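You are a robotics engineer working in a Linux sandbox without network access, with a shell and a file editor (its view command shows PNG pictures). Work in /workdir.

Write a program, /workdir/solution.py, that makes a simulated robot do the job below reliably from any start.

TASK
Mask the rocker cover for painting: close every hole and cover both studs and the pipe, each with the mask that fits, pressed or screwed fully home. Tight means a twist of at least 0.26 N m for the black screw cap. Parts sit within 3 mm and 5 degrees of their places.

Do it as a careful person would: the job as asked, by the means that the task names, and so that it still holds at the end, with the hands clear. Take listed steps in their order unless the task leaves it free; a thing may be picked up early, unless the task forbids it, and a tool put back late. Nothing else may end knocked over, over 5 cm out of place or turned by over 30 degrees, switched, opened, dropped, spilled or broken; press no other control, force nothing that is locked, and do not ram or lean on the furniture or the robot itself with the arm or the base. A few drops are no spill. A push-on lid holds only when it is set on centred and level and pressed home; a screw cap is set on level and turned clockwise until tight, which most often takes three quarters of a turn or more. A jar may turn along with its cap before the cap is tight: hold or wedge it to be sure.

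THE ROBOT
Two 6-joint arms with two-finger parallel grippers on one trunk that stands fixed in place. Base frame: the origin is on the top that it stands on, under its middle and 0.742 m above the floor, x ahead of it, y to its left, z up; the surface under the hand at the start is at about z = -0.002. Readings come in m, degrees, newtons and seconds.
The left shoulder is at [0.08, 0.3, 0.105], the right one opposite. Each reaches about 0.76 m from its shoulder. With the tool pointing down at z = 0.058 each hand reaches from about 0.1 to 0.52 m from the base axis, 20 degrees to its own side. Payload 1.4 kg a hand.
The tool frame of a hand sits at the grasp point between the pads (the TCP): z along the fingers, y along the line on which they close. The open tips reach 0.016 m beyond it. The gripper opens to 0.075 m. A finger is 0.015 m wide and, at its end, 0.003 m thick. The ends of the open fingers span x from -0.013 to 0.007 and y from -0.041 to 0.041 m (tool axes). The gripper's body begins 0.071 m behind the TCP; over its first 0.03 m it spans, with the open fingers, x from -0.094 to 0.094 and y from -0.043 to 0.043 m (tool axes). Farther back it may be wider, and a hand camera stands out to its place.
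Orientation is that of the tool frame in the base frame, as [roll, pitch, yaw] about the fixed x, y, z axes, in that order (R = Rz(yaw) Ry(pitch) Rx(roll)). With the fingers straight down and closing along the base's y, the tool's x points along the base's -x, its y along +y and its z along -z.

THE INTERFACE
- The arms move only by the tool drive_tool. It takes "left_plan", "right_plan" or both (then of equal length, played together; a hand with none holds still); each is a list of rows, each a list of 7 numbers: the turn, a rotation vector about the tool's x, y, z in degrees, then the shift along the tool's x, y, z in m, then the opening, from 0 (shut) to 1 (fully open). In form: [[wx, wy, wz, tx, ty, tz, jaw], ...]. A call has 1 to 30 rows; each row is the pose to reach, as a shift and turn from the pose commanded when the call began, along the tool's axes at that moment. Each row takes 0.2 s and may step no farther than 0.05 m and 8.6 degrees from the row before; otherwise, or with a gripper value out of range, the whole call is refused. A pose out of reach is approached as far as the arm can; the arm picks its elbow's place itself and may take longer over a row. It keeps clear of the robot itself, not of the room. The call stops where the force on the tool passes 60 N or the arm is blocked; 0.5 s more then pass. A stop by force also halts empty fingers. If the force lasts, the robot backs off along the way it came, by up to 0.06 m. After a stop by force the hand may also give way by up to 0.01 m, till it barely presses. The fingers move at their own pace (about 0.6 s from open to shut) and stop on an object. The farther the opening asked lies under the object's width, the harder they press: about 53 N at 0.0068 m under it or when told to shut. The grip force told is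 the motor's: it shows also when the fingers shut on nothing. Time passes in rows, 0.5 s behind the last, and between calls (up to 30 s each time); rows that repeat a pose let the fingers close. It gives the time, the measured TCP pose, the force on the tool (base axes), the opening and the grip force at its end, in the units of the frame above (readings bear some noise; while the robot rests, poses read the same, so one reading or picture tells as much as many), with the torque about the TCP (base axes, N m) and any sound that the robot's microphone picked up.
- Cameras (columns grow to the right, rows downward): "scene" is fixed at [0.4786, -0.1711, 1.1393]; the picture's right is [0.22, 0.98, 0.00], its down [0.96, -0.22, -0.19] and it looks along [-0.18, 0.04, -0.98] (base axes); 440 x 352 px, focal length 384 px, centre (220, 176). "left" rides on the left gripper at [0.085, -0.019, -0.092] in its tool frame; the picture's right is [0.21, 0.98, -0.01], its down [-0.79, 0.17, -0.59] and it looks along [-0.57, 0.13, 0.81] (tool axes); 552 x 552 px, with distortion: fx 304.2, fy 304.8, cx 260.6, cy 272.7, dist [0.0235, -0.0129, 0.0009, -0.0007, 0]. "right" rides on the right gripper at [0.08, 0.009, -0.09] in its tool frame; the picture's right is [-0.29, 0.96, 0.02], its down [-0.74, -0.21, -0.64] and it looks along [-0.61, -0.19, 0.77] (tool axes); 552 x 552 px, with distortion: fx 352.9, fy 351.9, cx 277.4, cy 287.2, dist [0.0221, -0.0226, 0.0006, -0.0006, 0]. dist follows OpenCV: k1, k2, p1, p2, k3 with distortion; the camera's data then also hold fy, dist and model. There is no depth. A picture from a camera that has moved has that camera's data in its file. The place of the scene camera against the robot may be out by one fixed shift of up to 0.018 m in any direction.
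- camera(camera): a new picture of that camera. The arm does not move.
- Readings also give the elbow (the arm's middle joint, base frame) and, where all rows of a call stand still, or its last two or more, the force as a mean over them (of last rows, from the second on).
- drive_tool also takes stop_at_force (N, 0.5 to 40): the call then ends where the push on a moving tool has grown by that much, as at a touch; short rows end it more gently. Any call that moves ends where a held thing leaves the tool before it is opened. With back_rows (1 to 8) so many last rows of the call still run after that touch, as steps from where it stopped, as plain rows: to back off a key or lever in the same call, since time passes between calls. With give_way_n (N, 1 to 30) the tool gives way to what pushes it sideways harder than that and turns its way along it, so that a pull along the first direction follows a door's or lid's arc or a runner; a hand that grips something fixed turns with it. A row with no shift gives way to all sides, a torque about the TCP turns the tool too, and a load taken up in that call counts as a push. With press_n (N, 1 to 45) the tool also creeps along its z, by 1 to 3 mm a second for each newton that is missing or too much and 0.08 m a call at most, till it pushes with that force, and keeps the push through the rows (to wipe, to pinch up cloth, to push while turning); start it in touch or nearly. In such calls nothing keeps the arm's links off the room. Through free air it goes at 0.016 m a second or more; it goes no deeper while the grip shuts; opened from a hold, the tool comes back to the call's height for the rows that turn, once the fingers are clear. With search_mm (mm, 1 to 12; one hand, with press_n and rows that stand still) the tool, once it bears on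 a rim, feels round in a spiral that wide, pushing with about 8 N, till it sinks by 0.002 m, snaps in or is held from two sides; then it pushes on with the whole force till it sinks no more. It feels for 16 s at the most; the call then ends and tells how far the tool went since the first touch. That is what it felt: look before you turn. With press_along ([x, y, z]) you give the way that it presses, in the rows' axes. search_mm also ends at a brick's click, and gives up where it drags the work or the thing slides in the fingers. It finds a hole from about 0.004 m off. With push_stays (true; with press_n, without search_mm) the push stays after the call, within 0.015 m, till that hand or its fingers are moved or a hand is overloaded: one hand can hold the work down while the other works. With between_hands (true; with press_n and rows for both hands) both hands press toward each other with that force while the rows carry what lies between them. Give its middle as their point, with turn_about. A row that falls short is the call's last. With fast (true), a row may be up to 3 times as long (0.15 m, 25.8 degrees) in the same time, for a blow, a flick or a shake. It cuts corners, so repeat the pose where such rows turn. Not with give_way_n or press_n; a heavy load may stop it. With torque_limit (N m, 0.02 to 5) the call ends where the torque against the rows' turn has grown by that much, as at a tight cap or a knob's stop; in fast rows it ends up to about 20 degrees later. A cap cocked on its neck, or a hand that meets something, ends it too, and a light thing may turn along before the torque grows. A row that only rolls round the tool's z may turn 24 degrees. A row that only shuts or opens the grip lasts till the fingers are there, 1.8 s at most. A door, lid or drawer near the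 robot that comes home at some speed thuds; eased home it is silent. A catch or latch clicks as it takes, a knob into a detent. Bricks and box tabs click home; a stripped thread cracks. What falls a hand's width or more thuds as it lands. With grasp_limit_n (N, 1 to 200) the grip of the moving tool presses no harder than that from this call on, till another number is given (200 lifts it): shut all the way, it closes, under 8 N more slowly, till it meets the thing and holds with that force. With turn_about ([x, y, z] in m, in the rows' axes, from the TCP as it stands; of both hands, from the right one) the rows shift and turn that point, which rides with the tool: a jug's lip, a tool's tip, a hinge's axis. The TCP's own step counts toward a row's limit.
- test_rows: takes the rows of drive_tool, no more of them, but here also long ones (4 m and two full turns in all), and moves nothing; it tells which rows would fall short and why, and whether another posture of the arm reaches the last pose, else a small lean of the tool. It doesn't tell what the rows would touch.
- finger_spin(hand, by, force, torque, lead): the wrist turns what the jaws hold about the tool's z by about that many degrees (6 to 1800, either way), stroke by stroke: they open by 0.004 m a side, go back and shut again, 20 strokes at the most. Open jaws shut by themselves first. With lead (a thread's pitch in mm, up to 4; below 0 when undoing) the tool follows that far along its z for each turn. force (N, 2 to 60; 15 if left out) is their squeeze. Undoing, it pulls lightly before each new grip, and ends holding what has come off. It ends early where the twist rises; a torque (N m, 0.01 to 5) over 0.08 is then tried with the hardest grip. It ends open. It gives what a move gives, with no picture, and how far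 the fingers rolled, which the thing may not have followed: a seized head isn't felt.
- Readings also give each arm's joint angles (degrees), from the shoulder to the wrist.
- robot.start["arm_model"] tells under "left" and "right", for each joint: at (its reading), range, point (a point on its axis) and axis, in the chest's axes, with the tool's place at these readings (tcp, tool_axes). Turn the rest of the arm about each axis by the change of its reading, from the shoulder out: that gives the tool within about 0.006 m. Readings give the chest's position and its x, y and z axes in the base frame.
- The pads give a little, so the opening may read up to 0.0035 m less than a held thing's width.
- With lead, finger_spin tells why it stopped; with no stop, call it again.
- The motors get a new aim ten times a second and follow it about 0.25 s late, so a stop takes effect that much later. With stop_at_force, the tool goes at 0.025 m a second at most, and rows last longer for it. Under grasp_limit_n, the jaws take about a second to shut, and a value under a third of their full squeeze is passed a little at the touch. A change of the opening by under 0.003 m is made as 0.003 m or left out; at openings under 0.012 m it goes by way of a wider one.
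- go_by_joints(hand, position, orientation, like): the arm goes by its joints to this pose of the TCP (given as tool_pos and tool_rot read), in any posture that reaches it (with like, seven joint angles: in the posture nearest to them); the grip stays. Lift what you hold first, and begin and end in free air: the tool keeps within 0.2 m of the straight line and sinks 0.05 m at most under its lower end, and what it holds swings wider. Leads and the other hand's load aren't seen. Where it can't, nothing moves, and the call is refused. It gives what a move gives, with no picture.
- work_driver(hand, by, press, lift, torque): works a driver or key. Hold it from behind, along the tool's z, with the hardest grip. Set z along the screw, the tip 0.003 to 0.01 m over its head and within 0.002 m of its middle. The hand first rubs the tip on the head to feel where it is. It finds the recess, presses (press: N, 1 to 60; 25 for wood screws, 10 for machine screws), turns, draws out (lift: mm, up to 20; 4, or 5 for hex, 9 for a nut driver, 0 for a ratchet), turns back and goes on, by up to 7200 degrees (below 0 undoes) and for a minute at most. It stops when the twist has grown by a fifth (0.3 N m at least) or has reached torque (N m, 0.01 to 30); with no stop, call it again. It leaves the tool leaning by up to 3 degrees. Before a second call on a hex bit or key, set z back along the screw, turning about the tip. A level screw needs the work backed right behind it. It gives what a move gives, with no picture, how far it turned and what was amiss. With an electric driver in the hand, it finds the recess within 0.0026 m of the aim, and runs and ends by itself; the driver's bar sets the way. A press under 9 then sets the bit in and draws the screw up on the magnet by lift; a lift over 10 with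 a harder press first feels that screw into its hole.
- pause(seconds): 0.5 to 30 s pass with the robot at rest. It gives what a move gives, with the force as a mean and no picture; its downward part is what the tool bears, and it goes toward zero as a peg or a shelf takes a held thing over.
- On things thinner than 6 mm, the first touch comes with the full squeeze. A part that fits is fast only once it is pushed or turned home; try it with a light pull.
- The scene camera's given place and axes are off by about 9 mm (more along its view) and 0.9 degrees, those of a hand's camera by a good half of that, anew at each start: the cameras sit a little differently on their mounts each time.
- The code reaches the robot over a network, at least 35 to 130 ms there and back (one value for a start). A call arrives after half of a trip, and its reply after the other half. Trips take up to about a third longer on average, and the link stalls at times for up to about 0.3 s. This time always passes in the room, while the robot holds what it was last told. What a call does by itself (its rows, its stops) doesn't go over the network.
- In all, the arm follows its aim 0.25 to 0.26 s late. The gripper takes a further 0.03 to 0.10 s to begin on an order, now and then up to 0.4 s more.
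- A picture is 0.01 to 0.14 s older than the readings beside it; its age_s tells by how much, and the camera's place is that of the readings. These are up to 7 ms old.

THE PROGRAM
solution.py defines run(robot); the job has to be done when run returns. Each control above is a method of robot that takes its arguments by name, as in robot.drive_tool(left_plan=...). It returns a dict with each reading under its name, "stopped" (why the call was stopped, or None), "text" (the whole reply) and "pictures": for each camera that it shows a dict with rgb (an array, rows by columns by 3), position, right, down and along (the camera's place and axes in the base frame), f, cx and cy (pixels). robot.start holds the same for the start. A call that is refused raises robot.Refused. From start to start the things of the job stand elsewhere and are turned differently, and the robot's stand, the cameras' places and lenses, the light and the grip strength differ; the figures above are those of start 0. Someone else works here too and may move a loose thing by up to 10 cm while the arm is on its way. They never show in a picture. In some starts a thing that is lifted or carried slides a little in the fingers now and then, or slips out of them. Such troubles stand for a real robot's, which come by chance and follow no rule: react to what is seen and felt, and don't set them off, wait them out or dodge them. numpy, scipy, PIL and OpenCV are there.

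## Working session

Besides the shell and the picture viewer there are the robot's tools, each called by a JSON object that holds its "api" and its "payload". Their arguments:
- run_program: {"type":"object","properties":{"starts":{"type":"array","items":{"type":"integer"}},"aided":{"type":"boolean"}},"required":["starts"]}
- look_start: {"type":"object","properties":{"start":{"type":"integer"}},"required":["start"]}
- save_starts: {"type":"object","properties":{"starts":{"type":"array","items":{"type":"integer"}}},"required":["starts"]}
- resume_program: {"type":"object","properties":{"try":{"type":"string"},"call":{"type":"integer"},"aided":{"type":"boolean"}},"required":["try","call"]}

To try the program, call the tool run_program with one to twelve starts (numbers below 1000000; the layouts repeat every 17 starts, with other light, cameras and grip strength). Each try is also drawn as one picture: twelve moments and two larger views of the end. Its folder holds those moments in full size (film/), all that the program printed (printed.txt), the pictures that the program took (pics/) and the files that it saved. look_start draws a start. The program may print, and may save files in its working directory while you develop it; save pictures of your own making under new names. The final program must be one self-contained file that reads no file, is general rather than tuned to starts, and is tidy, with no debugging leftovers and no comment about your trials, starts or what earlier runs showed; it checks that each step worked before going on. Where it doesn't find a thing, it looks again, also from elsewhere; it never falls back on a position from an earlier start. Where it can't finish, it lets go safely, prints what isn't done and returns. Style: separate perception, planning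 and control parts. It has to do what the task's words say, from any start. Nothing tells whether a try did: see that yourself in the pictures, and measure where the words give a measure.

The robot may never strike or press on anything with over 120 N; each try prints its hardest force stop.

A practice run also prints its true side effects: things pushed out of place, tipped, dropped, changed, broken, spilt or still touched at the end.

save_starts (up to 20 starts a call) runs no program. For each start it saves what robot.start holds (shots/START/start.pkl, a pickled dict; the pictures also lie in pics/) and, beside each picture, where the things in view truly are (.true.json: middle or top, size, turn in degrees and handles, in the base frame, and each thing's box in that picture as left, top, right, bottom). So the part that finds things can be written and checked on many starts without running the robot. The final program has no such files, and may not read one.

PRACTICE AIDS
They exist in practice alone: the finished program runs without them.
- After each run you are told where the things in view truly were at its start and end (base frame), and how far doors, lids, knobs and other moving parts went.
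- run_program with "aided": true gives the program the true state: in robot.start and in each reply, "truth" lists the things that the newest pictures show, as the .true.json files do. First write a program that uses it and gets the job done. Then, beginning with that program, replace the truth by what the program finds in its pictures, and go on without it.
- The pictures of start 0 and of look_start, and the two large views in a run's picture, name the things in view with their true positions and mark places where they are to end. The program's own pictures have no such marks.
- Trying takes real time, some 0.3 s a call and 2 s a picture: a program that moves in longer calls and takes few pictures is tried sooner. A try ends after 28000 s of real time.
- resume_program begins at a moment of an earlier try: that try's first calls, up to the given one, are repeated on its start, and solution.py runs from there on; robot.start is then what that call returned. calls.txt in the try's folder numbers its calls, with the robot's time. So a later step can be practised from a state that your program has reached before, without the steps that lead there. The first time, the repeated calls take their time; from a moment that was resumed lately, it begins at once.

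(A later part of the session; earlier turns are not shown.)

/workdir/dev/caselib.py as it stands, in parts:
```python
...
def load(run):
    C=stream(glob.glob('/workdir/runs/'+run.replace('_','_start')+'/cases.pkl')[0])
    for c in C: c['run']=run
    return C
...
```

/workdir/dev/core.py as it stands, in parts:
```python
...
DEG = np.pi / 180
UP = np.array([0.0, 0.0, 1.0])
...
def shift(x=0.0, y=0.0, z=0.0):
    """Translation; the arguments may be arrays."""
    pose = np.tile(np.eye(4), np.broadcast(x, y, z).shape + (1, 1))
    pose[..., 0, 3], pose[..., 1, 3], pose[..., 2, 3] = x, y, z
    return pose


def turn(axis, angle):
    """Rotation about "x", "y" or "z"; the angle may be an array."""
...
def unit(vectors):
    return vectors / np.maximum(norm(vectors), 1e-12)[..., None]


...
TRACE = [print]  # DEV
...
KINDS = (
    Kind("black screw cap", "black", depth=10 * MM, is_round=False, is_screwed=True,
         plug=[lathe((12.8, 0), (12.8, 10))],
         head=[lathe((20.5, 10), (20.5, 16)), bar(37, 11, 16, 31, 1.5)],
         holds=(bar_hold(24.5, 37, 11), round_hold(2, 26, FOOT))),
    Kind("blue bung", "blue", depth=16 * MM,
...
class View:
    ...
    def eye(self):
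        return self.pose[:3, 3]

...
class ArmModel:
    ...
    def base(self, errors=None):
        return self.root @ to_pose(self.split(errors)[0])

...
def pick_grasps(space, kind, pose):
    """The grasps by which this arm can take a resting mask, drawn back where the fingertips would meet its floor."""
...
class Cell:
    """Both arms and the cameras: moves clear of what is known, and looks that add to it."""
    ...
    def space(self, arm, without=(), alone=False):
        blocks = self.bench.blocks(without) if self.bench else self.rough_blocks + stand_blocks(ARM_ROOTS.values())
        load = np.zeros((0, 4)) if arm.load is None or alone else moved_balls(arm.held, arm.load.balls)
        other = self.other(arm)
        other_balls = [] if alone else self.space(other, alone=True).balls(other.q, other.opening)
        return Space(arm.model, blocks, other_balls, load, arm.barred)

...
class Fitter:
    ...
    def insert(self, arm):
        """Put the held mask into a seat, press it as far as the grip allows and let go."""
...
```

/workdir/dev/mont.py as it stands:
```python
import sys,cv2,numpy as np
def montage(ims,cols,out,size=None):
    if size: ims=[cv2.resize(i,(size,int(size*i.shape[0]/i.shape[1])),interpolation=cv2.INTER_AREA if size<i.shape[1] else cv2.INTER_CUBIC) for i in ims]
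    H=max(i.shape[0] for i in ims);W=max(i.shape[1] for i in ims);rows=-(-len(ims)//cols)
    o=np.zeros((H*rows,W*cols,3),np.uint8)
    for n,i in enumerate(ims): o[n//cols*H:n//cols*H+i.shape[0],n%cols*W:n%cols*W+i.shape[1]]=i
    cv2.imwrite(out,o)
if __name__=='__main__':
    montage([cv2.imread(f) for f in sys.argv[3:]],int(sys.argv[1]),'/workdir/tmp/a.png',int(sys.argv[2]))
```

{"api": "run_program", "payload": {"starts": [100,101,102,103,104,105,106,107,108,109], "aided": false}}

```text
start 100: the program ran to its end; ended at 1095 s after 841 calls; force stops 0; side effects: none; picture: runs/029_start100/film.png
truly, at the start (base frame, m): blue bung middle [0.462, -0.553, 0.017], turned -82.0 degrees; blue bung middle [0.104, -0.609, 0.017], turned -28.0 degrees; blue bung middle [0.169, 0.071, 0.017], turned -32.0 degrees; blue bung middle [0.513, 0.255, 0.017], turned -49.0 degrees; yellow bung middle [0.222, -0.478, 0.018], turned 40.0 degrees; yellow bung middle [0.163, -0.523, 0.008], turned -154.0 degrees; yellow bung middle [0.365, 0.299, 0.008], turned 138.0 degrees; green stud cap middle [0.368, 0.24, 0.032], turned 155.0 degrees; red pipe cap middle [0.418, 0.192, 0.035], turned -40.0 degrees; black screw cap middle [0.228, -0.609, 0.015], turned 15.0 degrees; orange sensor mask middle [0.462, 0.083, 0.014], turned -177.0 degrees; mask board middle [0.356, 0.181, 0.011], turned 83.0 degrees; rocker cover middle [0.316, -0.151, 0.041], turned 83.0 degrees; mask board middle [0.275, -0.49, 0.011], turned 84.0 degrees
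truly, at the end (base frame, m): blue bung middle [0.303, -0.268, 0.056], turned -24.0 degrees; blue bung middle [0.312, -0.19, 0.056], turned 73.0 degrees; blue bung middle [0.33, -0.035, 0.056], turned -22.0 degrees; blue bung middle [0.321, -0.113, 0.056], turned -111.0 degrees; yellow bung middle [0.411, -0.024, 0.054], turned 127.0 degrees; yellow bung middle [0.254, -0.006, 0.054], turned 64.0 degrees; red pipe cap middle [0.295, -0.001, 0.067], turned -73.0 degrees; black screw cap middle [0.27, -0.225, 0.069], turned 133.0 degrees; orange sensor mask middle [0.287, -0.069, 0.055], turned 83.0 degrees; mask board middle [0.276, -0.489, 0.011], turned 84.0 degrees
All masks are home.

start 101: the program ran to its end; ended at 1610 s after 1212 calls; force stops 0; side effects: none; picture: runs/029_start101/film.png
truly, at the start (base frame, m): blue bung middle [0.501, -0.31, 0.013], turned 32.0 degrees; blue bung middle [0.519, -0.43, 0.013], turned 32.0 degrees; blue bung middle [0.174, -0.173, 0.013], turned -124.0 degrees; blue bung middle [0.503, -0.009, 0.013], turned 45.0 degrees; yellow bung middle [0.234, -0.446, 0.003], turned -108.0 degrees; yellow bung middle [0.466, 0.145, 0.003], turned 146.0 degrees; yellow bung middle [0.175, -0.587, 0.003], turned -97.0 degrees; yellow bung middle [0.262, 0.118, 0.003], turned 161.0 degrees; green stud cap middle [0.35, 0.132, 0.028], turned 107.0 degrees; green stud cap middle [0.325, -0.632, 0.028], turned -26.0 degrees; red pipe cap middle [0.271, -0.626, 0.031], turned 8.0 degrees; black screw cap middle [0.17, -0.488, 0.011], turned -96.0 degrees; orange sensor mask middle [0.255, 0.294, 0.009], turned -86.0 degrees; rocker cover middle [0.338, -0.175, 0.037], turned 85.0 degrees; mask board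 middle [0.366, 0.159, 0.006], turned -95.0 degrees; mask board middle [0.323, -0.565, 0.006], turned -83.0 degrees
truly, at the end (base frame, m): blue bung middle [0.328, -0.294, 0.053], turned 16.0 degrees; blue bung middle [0.335, -0.215, 0.053], turned 21.0 degrees; blue bung middle [0.342, -0.135, 0.054], turned -143.0 degrees; blue bung middle [0.348, -0.055, 0.053], turned 26.0 degrees; yellow bung middle [0.431, -0.042, 0.051], turned 90.0 degrees; yellow bung middle [0.269, -0.028, 0.051], turned 161.0 degrees; yellow bung middle [0.245, -0.308, 0.051], turned -84.0 degrees; yellow bung middle [0.407, -0.321, 0.051], turned -3.0 degrees; green stud cap middle [0.373, -0.258, 0.062], turned 8.0 degrees; green stud cap middle [0.387, -0.099, 0.062], turned 19.0 degrees; red pipe cap middle [0.311, -0.022, 0.064], turned 142.0 degrees; black screw cap middle [0.292, -0.251, 0.066], turned -53.0 degrees; orange sensor mask middle [0.305, -0.092, 0.051], turned 85.0 degrees; mask board middle [0.323, -0.565, 0.006], turned -83.0 degrees
black screw cap: there is no such mask where it seemed to be
green stud cap: it has slipped out of the fingers
The left arm keeps its aim: it found no way there; nothing moved
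The right arm keeps its aim: it found no way there; nothing moved
The left arm keeps its aim: it found no way there; nothing moved
The right arm keeps its aim: it found no way there; nothing moved
green stud cap: stopped in row 1 (left hand): the held thing left the tool; the commanded pose is now the measured one
green stud cap: it has slipped out of the fingers
green stud cap: there is no such mask where it seemed to be
The left arm keeps its aim: it found no way there; nothing moved
The right arm keeps its aim: it found no way there; nothing moved
green stud cap: it has slipped out of the fingers
green stud cap: there is no such mask where it seemed to be
The left arm keeps its aim: it found no way there; nothing moved
The right arm keeps its aim: it found no way there; nothing moved
green stud cap: stopped in row 3 (left hand): the held thing left the tool; the commanded pose is now the measured one
green stud cap: it has slipped out of the fingers
green stud cap: there is no such mask where it seemed to be
All masks are home.

start 102: the program ran to its end; ended at 1145 s after 878 calls; force stops 1, the hardest at 60 N; side effects: none; picture: runs/029_start102/film.png
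truly, at the start (base frame, m): blue bung middle [0.585, -0.381, 0.017], turned -116.0 degrees; blue bung middle [0.201, -0.465, 0.017], turned 77.0 degrees; blue bung middle [0.374, 0.296, 0.017], turned -54.0 degrees; blue bung middle [0.464, 0.235, 0.017], turned -74.0 degrees; yellow bung middle [0.441, -0.514, 0.025], turned 136.0 degrees; yellow bung middle [0.499, -0.144, 0.007], turned 96.0 degrees; yellow bung middle [0.498, -0.275, 0.008], turned 39.0 degrees; yellow bung middle [0.251, 0.058, 0.011], turned 104.0 degrees; green stud cap middle [0.371, -0.442, 0.034], turned 142.0 degrees; red pipe cap middle [0.337, 0.207, 0.037], turned -1.0 degrees; black screw cap middle [0.407, -0.634, 0.015], turned -171.0 degrees; orange sensor mask middle [0.243, 0.305, 0.014], turned 166.0 degrees; mask board middle [0.384, -0.516, 0.01], turned 111.0 degrees; mask board middle [0.302, 0.173, 0.01], turned 88.0 degrees; rocker cover middle [0.346, -0.165, 0.044], turned 100.0 degrees
truly, at the end (base frame, m): blue bung middle [0.369, -0.293, 0.06], turned -107.0 degrees; blue bung middle [0.355, -0.208, 0.06], turned 134.0 degrees; blue bung middle [0.326, -0.038, 0.06], turned -107.0 degrees; blue bung middle [0.34, -0.123, 0.06], turned -115.0 degrees; yellow bung middle [0.408, -0.002, 0.058], turned 78.0 degrees; green stud cap middle [0.378, -0.073, 0.071], turned 171.0 degrees; red pipe cap middle [0.278, -0.014, 0.072], turned -33.0 degrees; black screw cap middle [0.321, -0.258, 0.074], turned 151.0 degrees; orange sensor mask middle [0.291, -0.088, 0.059], turned 100.0 degrees; mask board middle [0.384, -0.516, 0.01], turned 111.0 degrees
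All masks are home.

start 103: the program ran to its end; ended at 1201 s after 908 calls; force stops 0; side effects: none; picture: runs/029_start103/film.png
truly, at the start (base frame, m): blue bung middle [0.487, -0.09, 0.014], turned -9.0 degrees; blue bung middle [0.449, 0.143, 0.014], turned 108.0 degrees; blue bung middle [0.528, -0.261, 0.014], turned -144.0 degrees; blue bung middle [0.418, -0.643, 0.014], turned -14.0 degrees; yellow bung middle [0.403, 0.11, 0.006], turned -177.0 degrees; yellow bung middle [0.355, 0.237, 0.006], turned -18.0 degrees; green stud cap middle [0.376, -0.523, 0.029], turned 61.0 degrees; red pipe cap middle [0.325, -0.553, 0.031], turned 78.0 degrees; black screw cap middle [0.125, 0.082, 0.012], turned 33.0 degrees; orange sensor mask middle [0.51, -0.642, 0.011], turned -72.0 degrees; mask board middle [0.279, 0.152, 0.008], turned -54.0 degrees; mask board middle [0.375, -0.494, 0.008], turned -75.0 degrees; rocker cover middle [0.319, -0.17, 0.037], turned -75.0 degrees
truly, at the end (base frame, m): blue bung middle [0.329, -0.205, 0.052], turned -28.0 degrees; blue bung middle [0.291, -0.061, 0.052], turned 89.0 degrees; blue bung middle [0.348, -0.277, 0.053], turned -143.0 degrees; blue bung middle [0.31, -0.133, 0.053], turned 61.0 degrees; yellow bung middle [0.214, -0.062, 0.05], turned -95.0 degrees; green stud cap middle [0.263, -0.107, 0.06], turned 131.0 degrees; red pipe cap middle [0.391, -0.295, 0.062], turned 116.0 degrees; black screw cap middle [0.336, -0.088, 0.064], turned 72.0 degrees; orange sensor mask middle [0.374, -0.232, 0.05], turned -75.0 degrees; mask board middle [0.375, -0.494, 0.008], turned -75.0 degrees
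orange sensor mask: the fingers did not close on it as planned
red pipe cap: stopped in row 10 (right hand): the held thing left the tool; the commanded pose is now the measured one
All masks are home.

start 104: the program ran to its end; ended at 1174 s after 840 calls; force stops 1, the hardest at 60 N; side effects: none; picture: runs/029_start104/film.png
truly, at the start (base frame, m): blue bung middle [0.222, -0.498, 0.011], turned 102.0 degrees; blue bung middle [0.607, -0.457, 0.011], turned -56.0 degrees; blue bung middle [0.126, 0.183, 0.011], turned 97.0 degrees; blue bung middle [0.576, 0.116, 0.011], turned 171.0 degrees; yellow bung middle [0.496, -0.196, 0.002], turned -37.0 degrees; yellow bung middle [0.195, 0.207, 0.002], turned 125.0 degrees; yellow bung middle [0.504, -0.331, 0.002], turned 110.0 degrees; yellow bung middle [0.229, 0.039, 0.002], turned 175.0 degrees; green stud cap middle [0.355, 0.345, 0.027], turned 35.0 degrees; green stud cap middle [0.345, -0.316, 0.027], turned -169.0 degrees; red pipe cap middle [0.41, -0.327, 0.03], turned 155.0 degrees; black screw cap middle [0.212, -0.292, 0.009], turned 13.0 degrees; orange sensor mask middle [0.36, 0.428, 0.008], turned -136.0 degrees; mask board middle [0.353, 0.309, 0.005], turned 93.0 degrees; mask board middle [0.363, -0.37, 0.005], turned 82.0 degrees; rocker cover middle [0.354, -0.047, 0.036], turned 90.0 degrees
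truly, at the end (base frame, m): blue bung middle [0.355, -0.087, 0.052], turned 172.0 degrees; blue bung middle [0.355, -0.169, 0.053], turned 16.0 degrees; blue bung middle [0.354, -0.005, 0.053], turned 80.0 degrees; blue bung middle [0.354, 0.077, 0.052], turned 145.0 degrees; yellow bung middle [0.439, -0.189, 0.051], turned -77.0 degrees; yellow bung middle [0.437, 0.098, 0.05], turned 26.0 degrees; yellow bung middle [0.271, 0.097, 0.05], turned -39.0 degrees; green stud cap middle [0.397, 0.036, 0.062], turned 59.0 degrees; green stud cap middle [0.398, -0.128, 0.062], turned -137.0 degrees; red pipe cap middle [0.313, 0.108, 0.064], turned 173.0 degrees; black screw cap middle [0.315, -0.128, 0.066], turned 99.0 degrees; orange sensor mask middle [0.313, 0.036, 0.051], turned 90.0 degrees; mask board middle [0.363, -0.37, 0.005], turned 82.0 degrees; mask board middle [0.353, 0.309, 0.005], turned 93.0 degrees
black screw cap: there is no such mask where it seemed to be
All masks are home.

start 105: the program ran to its end; ended at 1225 s after 925 calls; force stops 0; side effects: none; picture: runs/029_start105/film.png
truly, at the start (base frame, m): blue bung middle [0.191, -0.038, 0.01], turned -10.0 degrees; blue bung middle [0.34, -0.379, 0.01], turned 156.0 degrees; blue bung middle [0.219, 0.218, 0.01], turned 6.0 degrees; blue bung middle [0.209, 0.438, 0.01], turned 142.0 degrees; yellow bung middle [0.476, -0.141, 0.001], turned 23.0 degrees; yellow bung middle [0.481, 0.564, 0.001], turned 137.0 degrees; yellow bung middle [0.465, -0.362, 0.001], turned -132.0 degrees; yellow bung middle [0.484, 0.509, 0.001], turned 146.0 degrees; green stud cap middle [0.415, -0.204, 0.025], turned -166.0 degrees; green stud cap middle [0.432, 0.47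, 0.025], turned -148.0 degrees; red pipe cap middle [0.482, 0.434, 0.028], turned -99.0 degrees; black screw cap middle [0.485, -0.083, 0.008], turned 158.0 degrees; orange sensor mask middle [0.597, 0.203, 0.007], turned 81.0 degrees; mask board middle [0.428, -0.263, 0.004], turned 86.0 degrees; mask board middle [0.419, 0.412, 0.004], turned 78.0 degrees; rocker cover middle [0.37, 0.108, 0.034], turned 82.0 degrees
truly, at the end (base frame, m): blue bung middle [0.387, 0.225, 0.049], turned 47.0 degrees; blue bung middle [0.353, -0.009, 0.049], turned -148.0 degrees; blue bung middle [0.365, 0.069, 0.049], turned -13.0 degrees; blue bung middle [0.376, 0.147, 0.05], turned 85.0 degrees; yellow bung middle [0.469, 0.233, 0.048], turned 132.0 degrees; green stud cap middle [0.423, 0.18, 0.059], turned 168.0 degrees; red pipe cap middle [0.353, 0.26, 0.06], turned -133.0 degrees; black screw cap middle [0.321, 0.036, 0.062], turned 72.0 degrees; orange sensor mask middle [0.343, 0.192, 0.048], turned 83.0 degrees
yellow bung: stopped in row 11 (left hand): the held thing left the tool; the commanded pose is now the measured one
yellow bung: it has slipped out of the fingers
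yellow bung: there is no such mask where it seemed to be
All masks are home.

start 106: the program ran to its end; ended at 1310 s after 1027 calls; force stops 0; side effects: none; picture: runs/029_start106/film.png
truly, at the start (base frame, m): blue bung middle [0.225, -0.44, 0.011], turned 36.0 degrees; blue bung middle [0.189, -0.624, 0.011], turned -88.0 degrees; blue bung middle [0.19, -0.07, 0.011], turned 34.0 degrees; blue bung middle [0.354, 0.086, 0.011], turned -38.0 degrees; yellow bung middle [0.525, -0.427, 0.002], turned -60.0 degrees; green stud cap middle [0.392, -0.471, 0.025], turned 11.0 degrees; green stud cap middle [0.321, 0.221, 0.025], turned -164.0 degrees; red pipe cap middle [0.339, 0.254, 0.028], turned 156.0 degrees; black screw cap middle [0.266, -0.514, 0.009], turned -180.0 degrees; orange sensor mask middle [0.54, 0.094, 0.008], turned 74.0 degrees; mask board middle [0.327, 0.19, 0.005], turned 110.0 degrees; mask board middle [0.382, -0.509, 0.005], turned 95.0 degrees; rocker cover middle [0.349, -0.159, 0.034], turned 96.0 degrees
truly, at the end (base frame, m): blue bung middle [0.345, -0.122, 0.048], turned 100.0 degrees; blue bung middle [0.361, -0.271, 0.048], turned -21.0 degrees; blue bung middle [0.353, -0.197, 0.048], turned -3.0 degrees; blue bung middle [0.337, -0.048, 0.048], turned -50.0 degrees; yellow bung middle [0.438, -0.281, 0.046], turned -130.0 degrees; yellow bung middle [0.41, -0.021, 0.046], turned -148.0 degrees; yellow bung middle [0.26, -0.037, 0.046], turned 33.0 degrees; red pipe cap middle [0.297, -0.024, 0.058], turned 93.0 degrees; black screw cap middle [0.321, -0.238, 0.06], turned 170.0 degrees; orange sensor mask middle [0.304, -0.089, 0.047], turned 96.0 degrees; mask board middle [0.382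, -0.509, 0.005], turned 95.0 degrees
black screw cap: there is no such mask where it seemed to be
blue bung: it does not sit straight in its seat
green stud cap: it has slipped out of the fingers
yellow bung: the arm fell short
All masks are home.

start 107: the program ran to its end; ended at 1327 s after 995 calls; force stops 0; side effects: none; picture: runs/029_start107/film.png
truly, at the start (base frame, m): blue bung middle [0.601, -0.336, 0.012], turned 42.0 degrees; blue bung middle [0.325, -0.618, 0.009], turned -32.0 degrees; blue bung middle [0.37, 0.3, 0.012], turned 158.0 degrees; blue bung middle [0.513, 0.133, 0.012], turned -160.0 degrees; yellow bung middle [0.463, -0.512, 0.002], turned -48.0 degrees; yellow bung middle [0.544, -0.207, 0.002], turned 66.0 degrees; yellow bung middle [0.619, -0.22, 0.002], turned -18.0 degrees; red pipe cap middle [0.38, 0.231, 0.031], turned 37.0 degrees; black screw cap middle [0.2, -0.35, 0.01], turned -143.0 degrees; orange sensor mask middle [0.113, 0.062, 0.008], turned -56.0 degrees; rocker cover middle [0.339, -0.163, 0.037], turned 96.0 degrees; mask board middle [0.315, 0.181, 0.005], turned 97.0 degrees; mask board middle [0.288, -0.514, 0.005], turned 104.0 degrees
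truly, at the end (base frame, m): blue bung middle [0.343, -0.205, 0.054], turned 62.0 degrees; blue bung middle [0.351, -0.289, 0.054], turned -93.0 degrees; blue bung middle [0.335, -0.121, 0.054], turned 97.0 degrees; blue bung middle [0.327, -0.038, 0.054], turned 170.0 degrees; yellow bung middle [0.41, -0.009, 0.052], turned -146.0 degrees; yellow bung middle [0.438, -0.302, 0.052], turned -4.0 degrees; green stud cap middle [0.375, -0.075, 0.064], turned -26.0 degrees; red pipe cap middle [0.282, -0.01, 0.065], turned -4.0 degrees; black screw cap middle [0.306, -0.251, 0.068], turned -148.0 degrees; orange sensor mask middle [0.289, -0.083, 0.052], turned 96.0 degrees; mask board middle [0.288, -0.514, 0.005], turned 104.0 degrees
blue bung: it does not sit straight in its seat
All masks are home.

start 108: the program ran to its end; ended at 1379 s after 1017 calls; force stops 1, the hardest at 60 N; side effects: none; picture: runs/029_start108/film.png
truly, at the start (base frame, m): blue bung middle [0.099, -0.139, 0.012], turned -95.0 degrees; blue bung middle [0.122, -0.22, 0.012], turned -128.0 degrees; blue bung middle [0.147, 0.176, 0.012], turned -73.0 degrees; blue bung middle [0.472, 0.263, 0.012], turned -87.0 degrees; yellow bung middle [0.366, -0.431, 0.003], turned -135.0 degrees; yellow bung middle [0.341, 0.255, 0.003], turned -11.0 degrees; green stud cap middle [0.333, 0.374, 0.027], turned 145.0 degrees; red pipe cap middle [0.364, 0.401, 0.03], turned -25.0 degrees; black screw cap middle [0.45, -0.406, 0.01], turned 119.0 degrees; orange sensor mask middle [0.523, 0.174, 0.009], turned -129.0 degrees; mask board middle [0.329, 0.347, 0.006], turned 92.0 degrees; mask board middle [0.325, -0.348, 0.006], turned 95.0 degrees; rocker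 cover middle [0.32, -0.012, 0.036], turned 90.0 degrees
truly, at the end (base frame, m): blue bung middle [0.319, -0.131, 0.051], turned -153.0 degrees; blue bung middle [0.319, -0.052, 0.052], turned -118.0 degrees; blue bung middle [0.32, 0.027, 0.051], turned -46.0 degrees; blue bung middle [0.321, 0.106, 0.051], turned -115.0 degrees; yellow bung middle [0.398, -0.15, 0.05], turned 21.0 degrees; green stud cap middle [0.36, -0.091, 0.061], turned 95.0 degrees; red pipe cap middle [0.281, 0.136, 0.062], turned -74.0 degrees; black screw cap middle [0.281, -0.091, 0.064], turned -109.0 degrees; orange sensor mask middle [0.281, 0.067, 0.05], turned 90.0 degrees; mask board middle [0.329, 0.347, 0.006], turned 92.0 degrees; mask board middle [0.325, -0.347, 0.006], turned 95.0 degrees
blue bung: there is no such mask where it seemed to be
orange sensor mask: the fingers did not close on it as planned
green stud cap: it does not sit straight in its seat
All masks are home.

start 109: the program ran to its end; ended at 1258 s after 916 calls; force stops 0; side effects: none; picture: runs/029_start109/film.png
truly, at the start (base frame, m): blue bung middle [0.344, -0.447, 0.015], turned -87.0 degrees; blue bung middle [0.142, -0.577, 0.015], turned 121.0 degrees; blue bung middle [0.497, -0.025, 0.015], turned -50.0 degrees; blue bung middle [0.129, -0.085, 0.015], turned -112.0 degrees; yellow bung middle [0.483, -0.354, 0.005], turned -82.0 degrees; yellow bung middle [0.45, 0.159, 0.005], turned -31.0 degrees; yellow bung middle [0.451, -0.607, 0.005], turned -48.0 degrees; yellow bung middle [0.17, -0.15, 0.005], turned 164.0 degrees; red pipe cap middle [0.388, 0.171, 0.033], turned 46.0 degrees; black screw cap middle [0.22, -0.506, 0.013], turned -147.0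 degrees; orange sensor mask middle [0.112, 0.098, 0.011], turned -91.0 degrees; rocker cover middle [0.322, -0.209, 0.04], turned 92.0 degrees; mask board middle [0.334, 0.139, 0.008], turned 95.0 degrees; mask board middle [0.341, -0.543, 0.008], turned 86.0 degrees
truly, at the end (base frame, m): blue bung middle [0.324, -0.25, 0.056], turned -38.0 degrees; blue bung middle [0.25, -0.712, 0.012], turned -53.0 degrees; blue bung middle [0.327, -0.332, 0.056], turned -88.0 degrees; blue bung middle [0.318, -0.086, 0.056], turned -91.0 degrees; red pipe cap middle [0.276, -0.057, 0.067], turned 11.0 degrees; black screw cap middle [0.286, -0.293, 0.069], turned -128.0 degrees; orange sensor mask middle [0.278, -0.129, 0.055], turned 92.0 degrees; mask board middle [0.341, -0.543, 0.008], turned 86.0 degrees
black screw cap: there is no such mask where it seemed to be
black screw cap: there is no such mask where it seemed to be
black screw cap: there is no such mask where it seemed to be
blue bung: stopped in row 5 (right hand): the held thing left the tool; the commanded pose is now the measured one
blue bung: it has slipped out of the fingers
black screw cap: there is no such mask where it seemed to be
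blue bung: no way to grip it
blue bung: no way to grip it
blue bung: no way to grip it
blue bung: no way to grip it
blue bung: no way to grip it
blue bung: no way to grip it
blue bung: no way to grip it
Not done: the blue bung at x = 0.31, y = -0.16 is not fitted.
```

View /workdir/runs/029_start109/film.png

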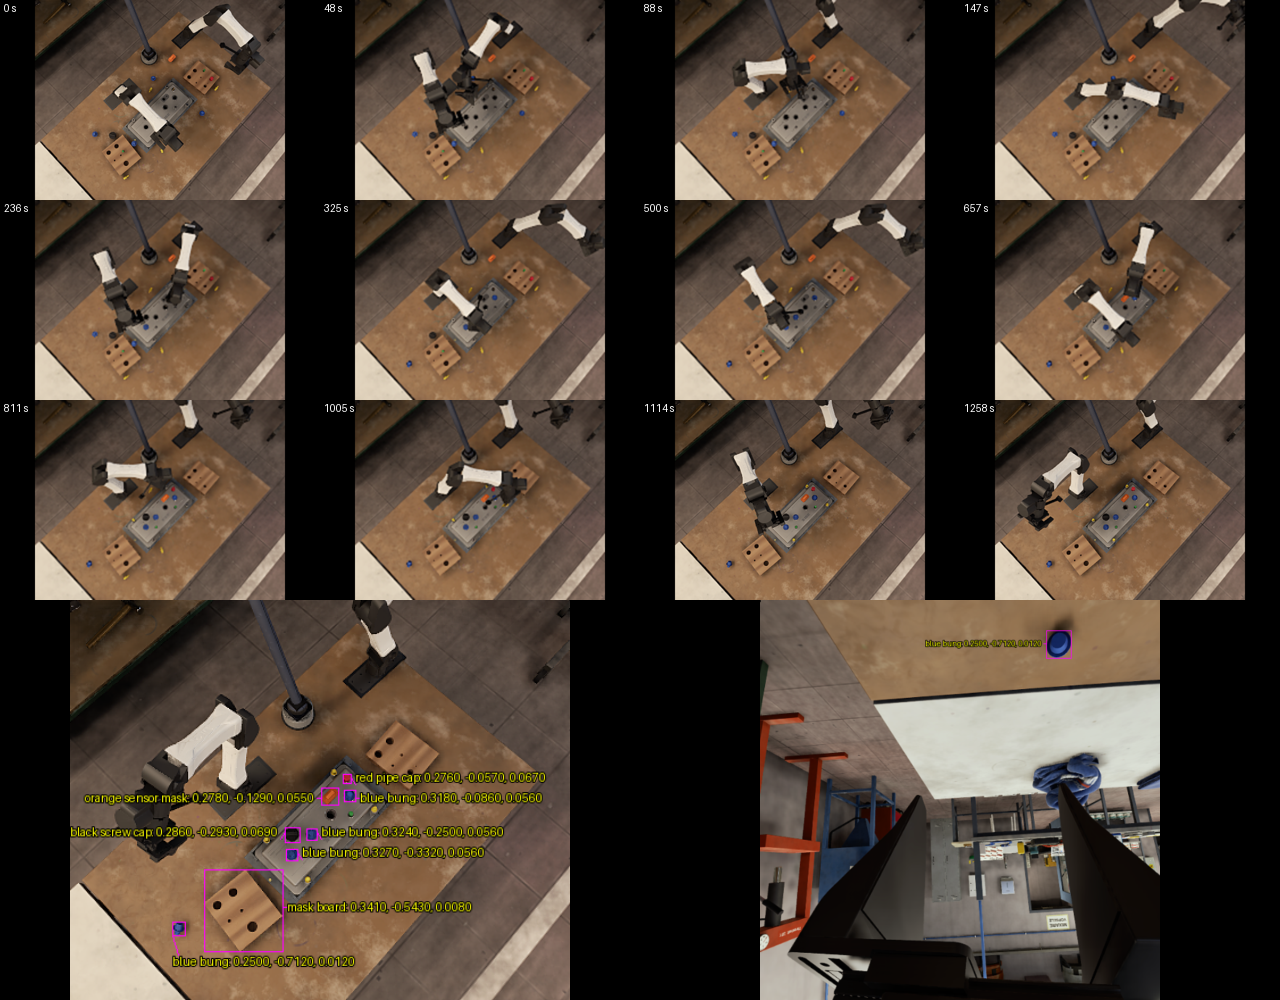

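```bash
cd /workdir && cp solution.py tmp/solution_029.py && cp -r src tmp/src_029 && ls runs/029_start109 runs/029_start109/film; ls runs/029_start109/pics | wc -l; ls runs/029_start109/pics | tail -5; head -c 1500 runs/029_start109/calls.txt; grep -n "held thing" runs/029_start109/calls.txt | cut -c1-200; cat dev/show.py; sed -n 1,200p dev/lab.py | grep -n "class\|def "
```

```text
runs/029_start109:
calls.txt
film
film.png
pics
printed.txt
solution.py

runs/029_start109/film:
00_0s.png
01_48s.png
02_88s.png
03_147s.png
04_236s.png
05_325s.png
06_500s.png
07_657s.png
08_811s.png
09_1005s.png
10_1114s.png
11_1258s.png
346
962_right.png
966_left.json
966_left.png
969_left.json
969_left.png
1 0.1 s camera
2 0.2 s camera
3 0.3 s test_rows
4 4.1 s drive_tool
5 4.2 s test_rows
6 8.0 s drive_tool
7 8.1 s camera
8 8.3 s test_rows
9 11.7 s drive_tool
10 14.9 s drive_tool
11 15.0 s camera
12 15.2 s test_rows
13 18.0 s drive_tool
14 18.1 s camera
15 18.4 s test_rows
16 21.0 s drive_tool
17 21.1 s camera
18 21.3 s test_rows
19 24.1 s drive_tool
20 24.2 s test_rows
21 26.7 s drive_tool
22 26.8 s camera
23 27.1 s test_rows
24 29.4 s drive_tool
25 29.6 s camera
26 29.8 s test_rows
27 34.4 s drive_tool
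28 34.5 s camera
29 34.7 s test_rows
30 37.1 s drive_tool
31 37.3 s camera
32 37.5 s test_rows
33 42.0 s drive_tool
34 42.0 s camera
35 42.3 s test_rows
36 44.9 s drive_tool
37 45.0 s camera
38 45.2 s test_rows
39 48.0 s drive_tool
40 48.1 s camera
41 48.3 s test_rows
42 50.7 s drive_tool
43 50.8 s camera
44 51.2 s test_rows
45 55.2 s drive_tool
46 59.2 s drive_tool
47 59.3 s test_rows
48 62.1 s drive_tool
49 62.2 s test_rows
50 66.0 s drive_tool
51 66.1 s camera
52 66.4 s test_rows
53 69.2 s drive_tool
54 69.3 s camera
55 69.5 s test_rows
56 71.8 s drive_tool
57 71.9 s camera
58 72.1 s test_rows
59 74.7 s drive_tool
60 74.8 s camera
61 75.0 s test_rows
62 77.6 s drive_tool
63 77.7 s camera
64 77.8 s test_rows
65 81.8 s drive_tool
66 81.9 s camera
67 82.1 s test_rows
68 85.9 s drive_tool
69 86.0 s camera
70 86.2 s test_rows
71 88.4 s drive_tool
72 88.5 s camera
73 88.7 s test_rows
74 91.7 s drive_tool
75 91.8 s camera
76 92.1 s test_rows
77 94.9 s drive_tool
78 97.7 s drive_to# show.py RUN SIZE COLS call[:zoom[:u,v]] ...  -> tmp/a.png with the pictures of these calls
import sys; sys.path.insert(0,'/workdir/dev')
from lab import *
import glob
run='/workdir/runs/'+sys.argv[1].replace('_','_start'); L=stream(run+'/log.pkl'); ims=[]; S=int(sys.argv[2])
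for a in sys.argv[4:]:
    a=a.split(':'); n=int(a[0])
    while L[n][0]!='camera': n-=1
    im=list(unpacked(L[n][2])['pictures'].values())[0]['rgb'][...,::-1]; z=S/im.shape[1]*(float(a[1]) if len(a)>1 else 1)
    c=np.array(eval(a[2])) if len(a)>2 else np.array(im.shape[1::-1])/2
    im=cv2.warpAffine((255*(im/255.)**.8).astype('u1'),np.c_[np.eye(2)*z,S/2-z*c],(S,S),flags=cv2.INTER_CUBIC)
    cv2.putText(im,f"{n} {L[n][1]['camera']}",(2,13),0,.45,(0,0,0),3); cv2.putText(im,f"{n} {L[n][1]['camera']}",(2,13),0,.45,(255,255,255)); ims.append(im)
montage(ims,int(sys.argv[3]),'/workdir/tmp/a.png')
5:def stream(path):
13:class Log:
14:    def __init__(s,robot):
17:    def add(s,n,k,r):
21:    def __getattr__(s,n):
23:        def g(**k):
30:def overlay(view,solids,pose,size=200,text='',patch=None,zoom=0.75):
39:class Tracer:
41:    def __init__(s,R): s.R=R; s.f=open('trace.txt','w'); s.ims=[]; s.fits=[]; s.t0=time.time(); s.last=None; TRACE[0]=s
42:    def now(s): return next(r['t'] for _,_,r in s.R.log[::-1] if 't' in r)
43:    def __call__(s,tag,*a):
60:    def close(s):
63:def packed(n,r):
65:def unpacked(r): return {**r,'pictures':{c:{**p,'rgb':cv2.imdecode(p['rgb'],1)} for c,p in r['pictures'].items()}}
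66:class End(BaseException): pass
67:class Replay:
69:    class Refused(Exception): pass
70:    def __init__(s,run,upto=10**9): s.log=stream(f'/workdir/runs/{run}/log.pkl'); s.start=unpacked(s.log[0][2]); s.n=0; s.upto=upto
71:    def __getattr__(s,name):
72:        def g(**k):
78:def heard(text): return [l for l in text.split('\n') if not l.startswith(('t:','left_','right_','chest'))]
79:def true_thing(R,name,near):
```

```bash
cd /workdir && cat > dev/cover.py <<'E'
# cover.py : share of yaws in which a resting mask can be gripped at all, by distance from the arm's foot
import sys; sys.path.insert(0,'/workdir/dev')
from core import *
import pickle
TRACE[0]=lambda *a:0
class Fake:
    def __init__(s,n): s.start=pickle.load(open(f'/workdir/shots/{n}/start.pkl','rb'))
    def camera(s,camera): return {'pictures':s.start['pictures']}
def rests(kind):
    P=kind.points; H=ConvexHull(P); vol=[ConvexHull(s).volume for s in kind.solids]; c=np.average([(s.min(0)+s.max(0))/2 for s in kind.solids],0,vol); out=[]
    for eq in np.unique(H.equations.round(5),axis=0):
        n=unit(eq[:3]); F=P[np.abs(P@eq[:3]+eq[3])<5e-5]; R=Rotation.align_vectors([-UP],[n])[0].as_matrix()
        f=(F@R.T)[:,:2].astype('f4')*1000
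        if cv2.pointPolygonTest(cv2.convexHull(f),tuple(map(float,(R@c)[:2]*1000)),True)>0:
            tilt=np.arccos(np.clip(R[2,2],-1,1))/DEG
            if all(abs(tilt-t)>8 or (kind.is_keyed and abs(R[2,0]-T[2,0])>.3) for t,T in out):
                T=np.eye(4); T[:3,:3]=R; T[:3,3]=-R@c*[1,1,0]; T[2,3]=-(P@R.T)[:,2].min(); out.append((tilt,T))
    return sorted(out,key=lambda e:e[0])
if __name__=='__main__':
    C=Cell(Fake(0)); arm=C.arms[1]; C.rough_blocks=[]; space=C.space(arm,alone=True); base=arm.model.base()[:3,3]*[1,1,0]
    RS=eval(sys.argv[1]) if len(sys.argv)>1 else (.13,.16,.2,.3,.4,.45,.5,.55,.6,.65)
    print(' '*16,*[f'{r:5.2f}' for r in RS])
    for k in KINDS:
        for tilt,T in rests(k):
            row=[np.mean([len(pick_grasps(space,k,shift(*base+[r,0,0])@turn('z',y*DEG)@T).cost)>0 for y in range(0,360,360 if k.is_round and tilt%180<1 else 30)]) for r in RS]
            print(f'{k.name[:10]:10} {tilt:5.0f}',*[f'{v:5.2f}' for v in row],flush=True)
E
time python dev/cover.py
```

```text
                  0.13  0.16  0.20  0.30  0.40  0.45  0.50  0.55  0.60  0.65
black scre     0  1.00  1.00  1.00  1.00  1.00  1.00  1.00  1.00  1.00  1.00
black scre    53  1.00  1.00  1.00  1.00  1.00  1.00  1.00  1.00  1.00  0.67
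black scre    90  1.00  1.00  1.00  1.00  1.00  1.00  0.83  0.83  0.50  0.42
black scre    98  1.00  1.00  1.00  1.00  1.00  0.92  0.92  0.83  0.67  0.50
black scre   138  1.00  1.00  1.00  1.00  1.00  1.00  1.00  1.00  1.00  1.00
black scre   180  1.00  1.00  1.00  1.00  1.00  1.00  0.00  0.00  0.00  0.00
blue bung      0  1.00  1.00  1.00  1.00  1.00  1.00  1.00  1.00  1.00  1.00
blue bung     67  1.00  1.00  1.00  1.00  1.00  1.00  1.00  1.00  1.00  0.92
blue bung    119  1.00  1.00  1.00  1.00  1.00  0.92  0.92  0.92  0.92  0.92
blue bung    180  1.00  1.00  1.00  1.00  1.00  1.00  1.00  1.00  1.00  1.00
orange sen    18  1.00  1.00  1.00  1.00  1.00  1.00  1.00  1.00  0.92  0.50
orange sen    32  1.00  1.00  1.00  1.00  1.00  1.00  1.00  1.00  0.92  0.67
orange sen    40  0.83  1.00  1.00  1.00  1.00  1.00  1.00  1.00  1.00  0.67
orange sen    57  1.00  1.00  1.00  1.00  1.00  1.00  1.00  1.00  1.00  0.42
orange sen    64  1.00  1.00  1.00  1.00  1.00  1.00  1.00  1.00  0.92  0.42
orange sen    90  1.00  1.00  1.00  1.00  1.00  1.00  0.92  0.92  0.75  0.58
orange sen    90  1.00  1.00  1.00  1.00  1.00  1.00  0.83  0.83  0.50  0.42
orange sen    90  1.00  1.00  1.00  1.00  1.00  1.00  0.92  0.92  0.75  0.58
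orange sen   121  1.00  1.00  1.00  0.92  0.92  0.92  0.92  0.92  0.92  0.83
orange sen   129  1.00  1.00  1.00  1.00  1.00  1.00  1.00  1.00  1.00  0.83
orange sen   180  1.00  1.00  1.00  1.00  1.00  1.00  1.00  1.00  1.00  1.00
red pipe c     0  1.00  1.00  1.00  1.00  1.00  1.00  1.00  1.00  1.00  0.00
red pipe c    90  1.00  1.00  1.00  1.00  1.00  1.00  1.00  1.00  1.00  0.92
red pipe c   180  1.00  1.00  1.00  1.00  1.00  1.00  1.00  1.00  1.00  0.00
green stud     0  1.00  1.00  1.00  1.00  1.00  1.00  1.00  1.00  1.00  0.00
green stud    90  1.00  1.00  1.00  1.00  1.00  1.00  1.00  1.00  1.00  0.83
green stud   180  1.00  1.00  1.00  1.00  1.00  1.00  1.00  1.00  1.00  0.00
yellow bun     0  1.00  1.00  1.00  1.00  1.00  1.00  1.00  1.00  1.00  1.00
yellow bun    99  1.00  1.00  1.00  1.00  1.00  1.00  1.00  1.00  0.92  0.58
yellow bun   180  1.00  1.00  1.00  1.00  1.00  1.00  1.00  1.00  1.00  1.00
real	1m51.237s
user	1m50.905s
sys	0m0.083s
```

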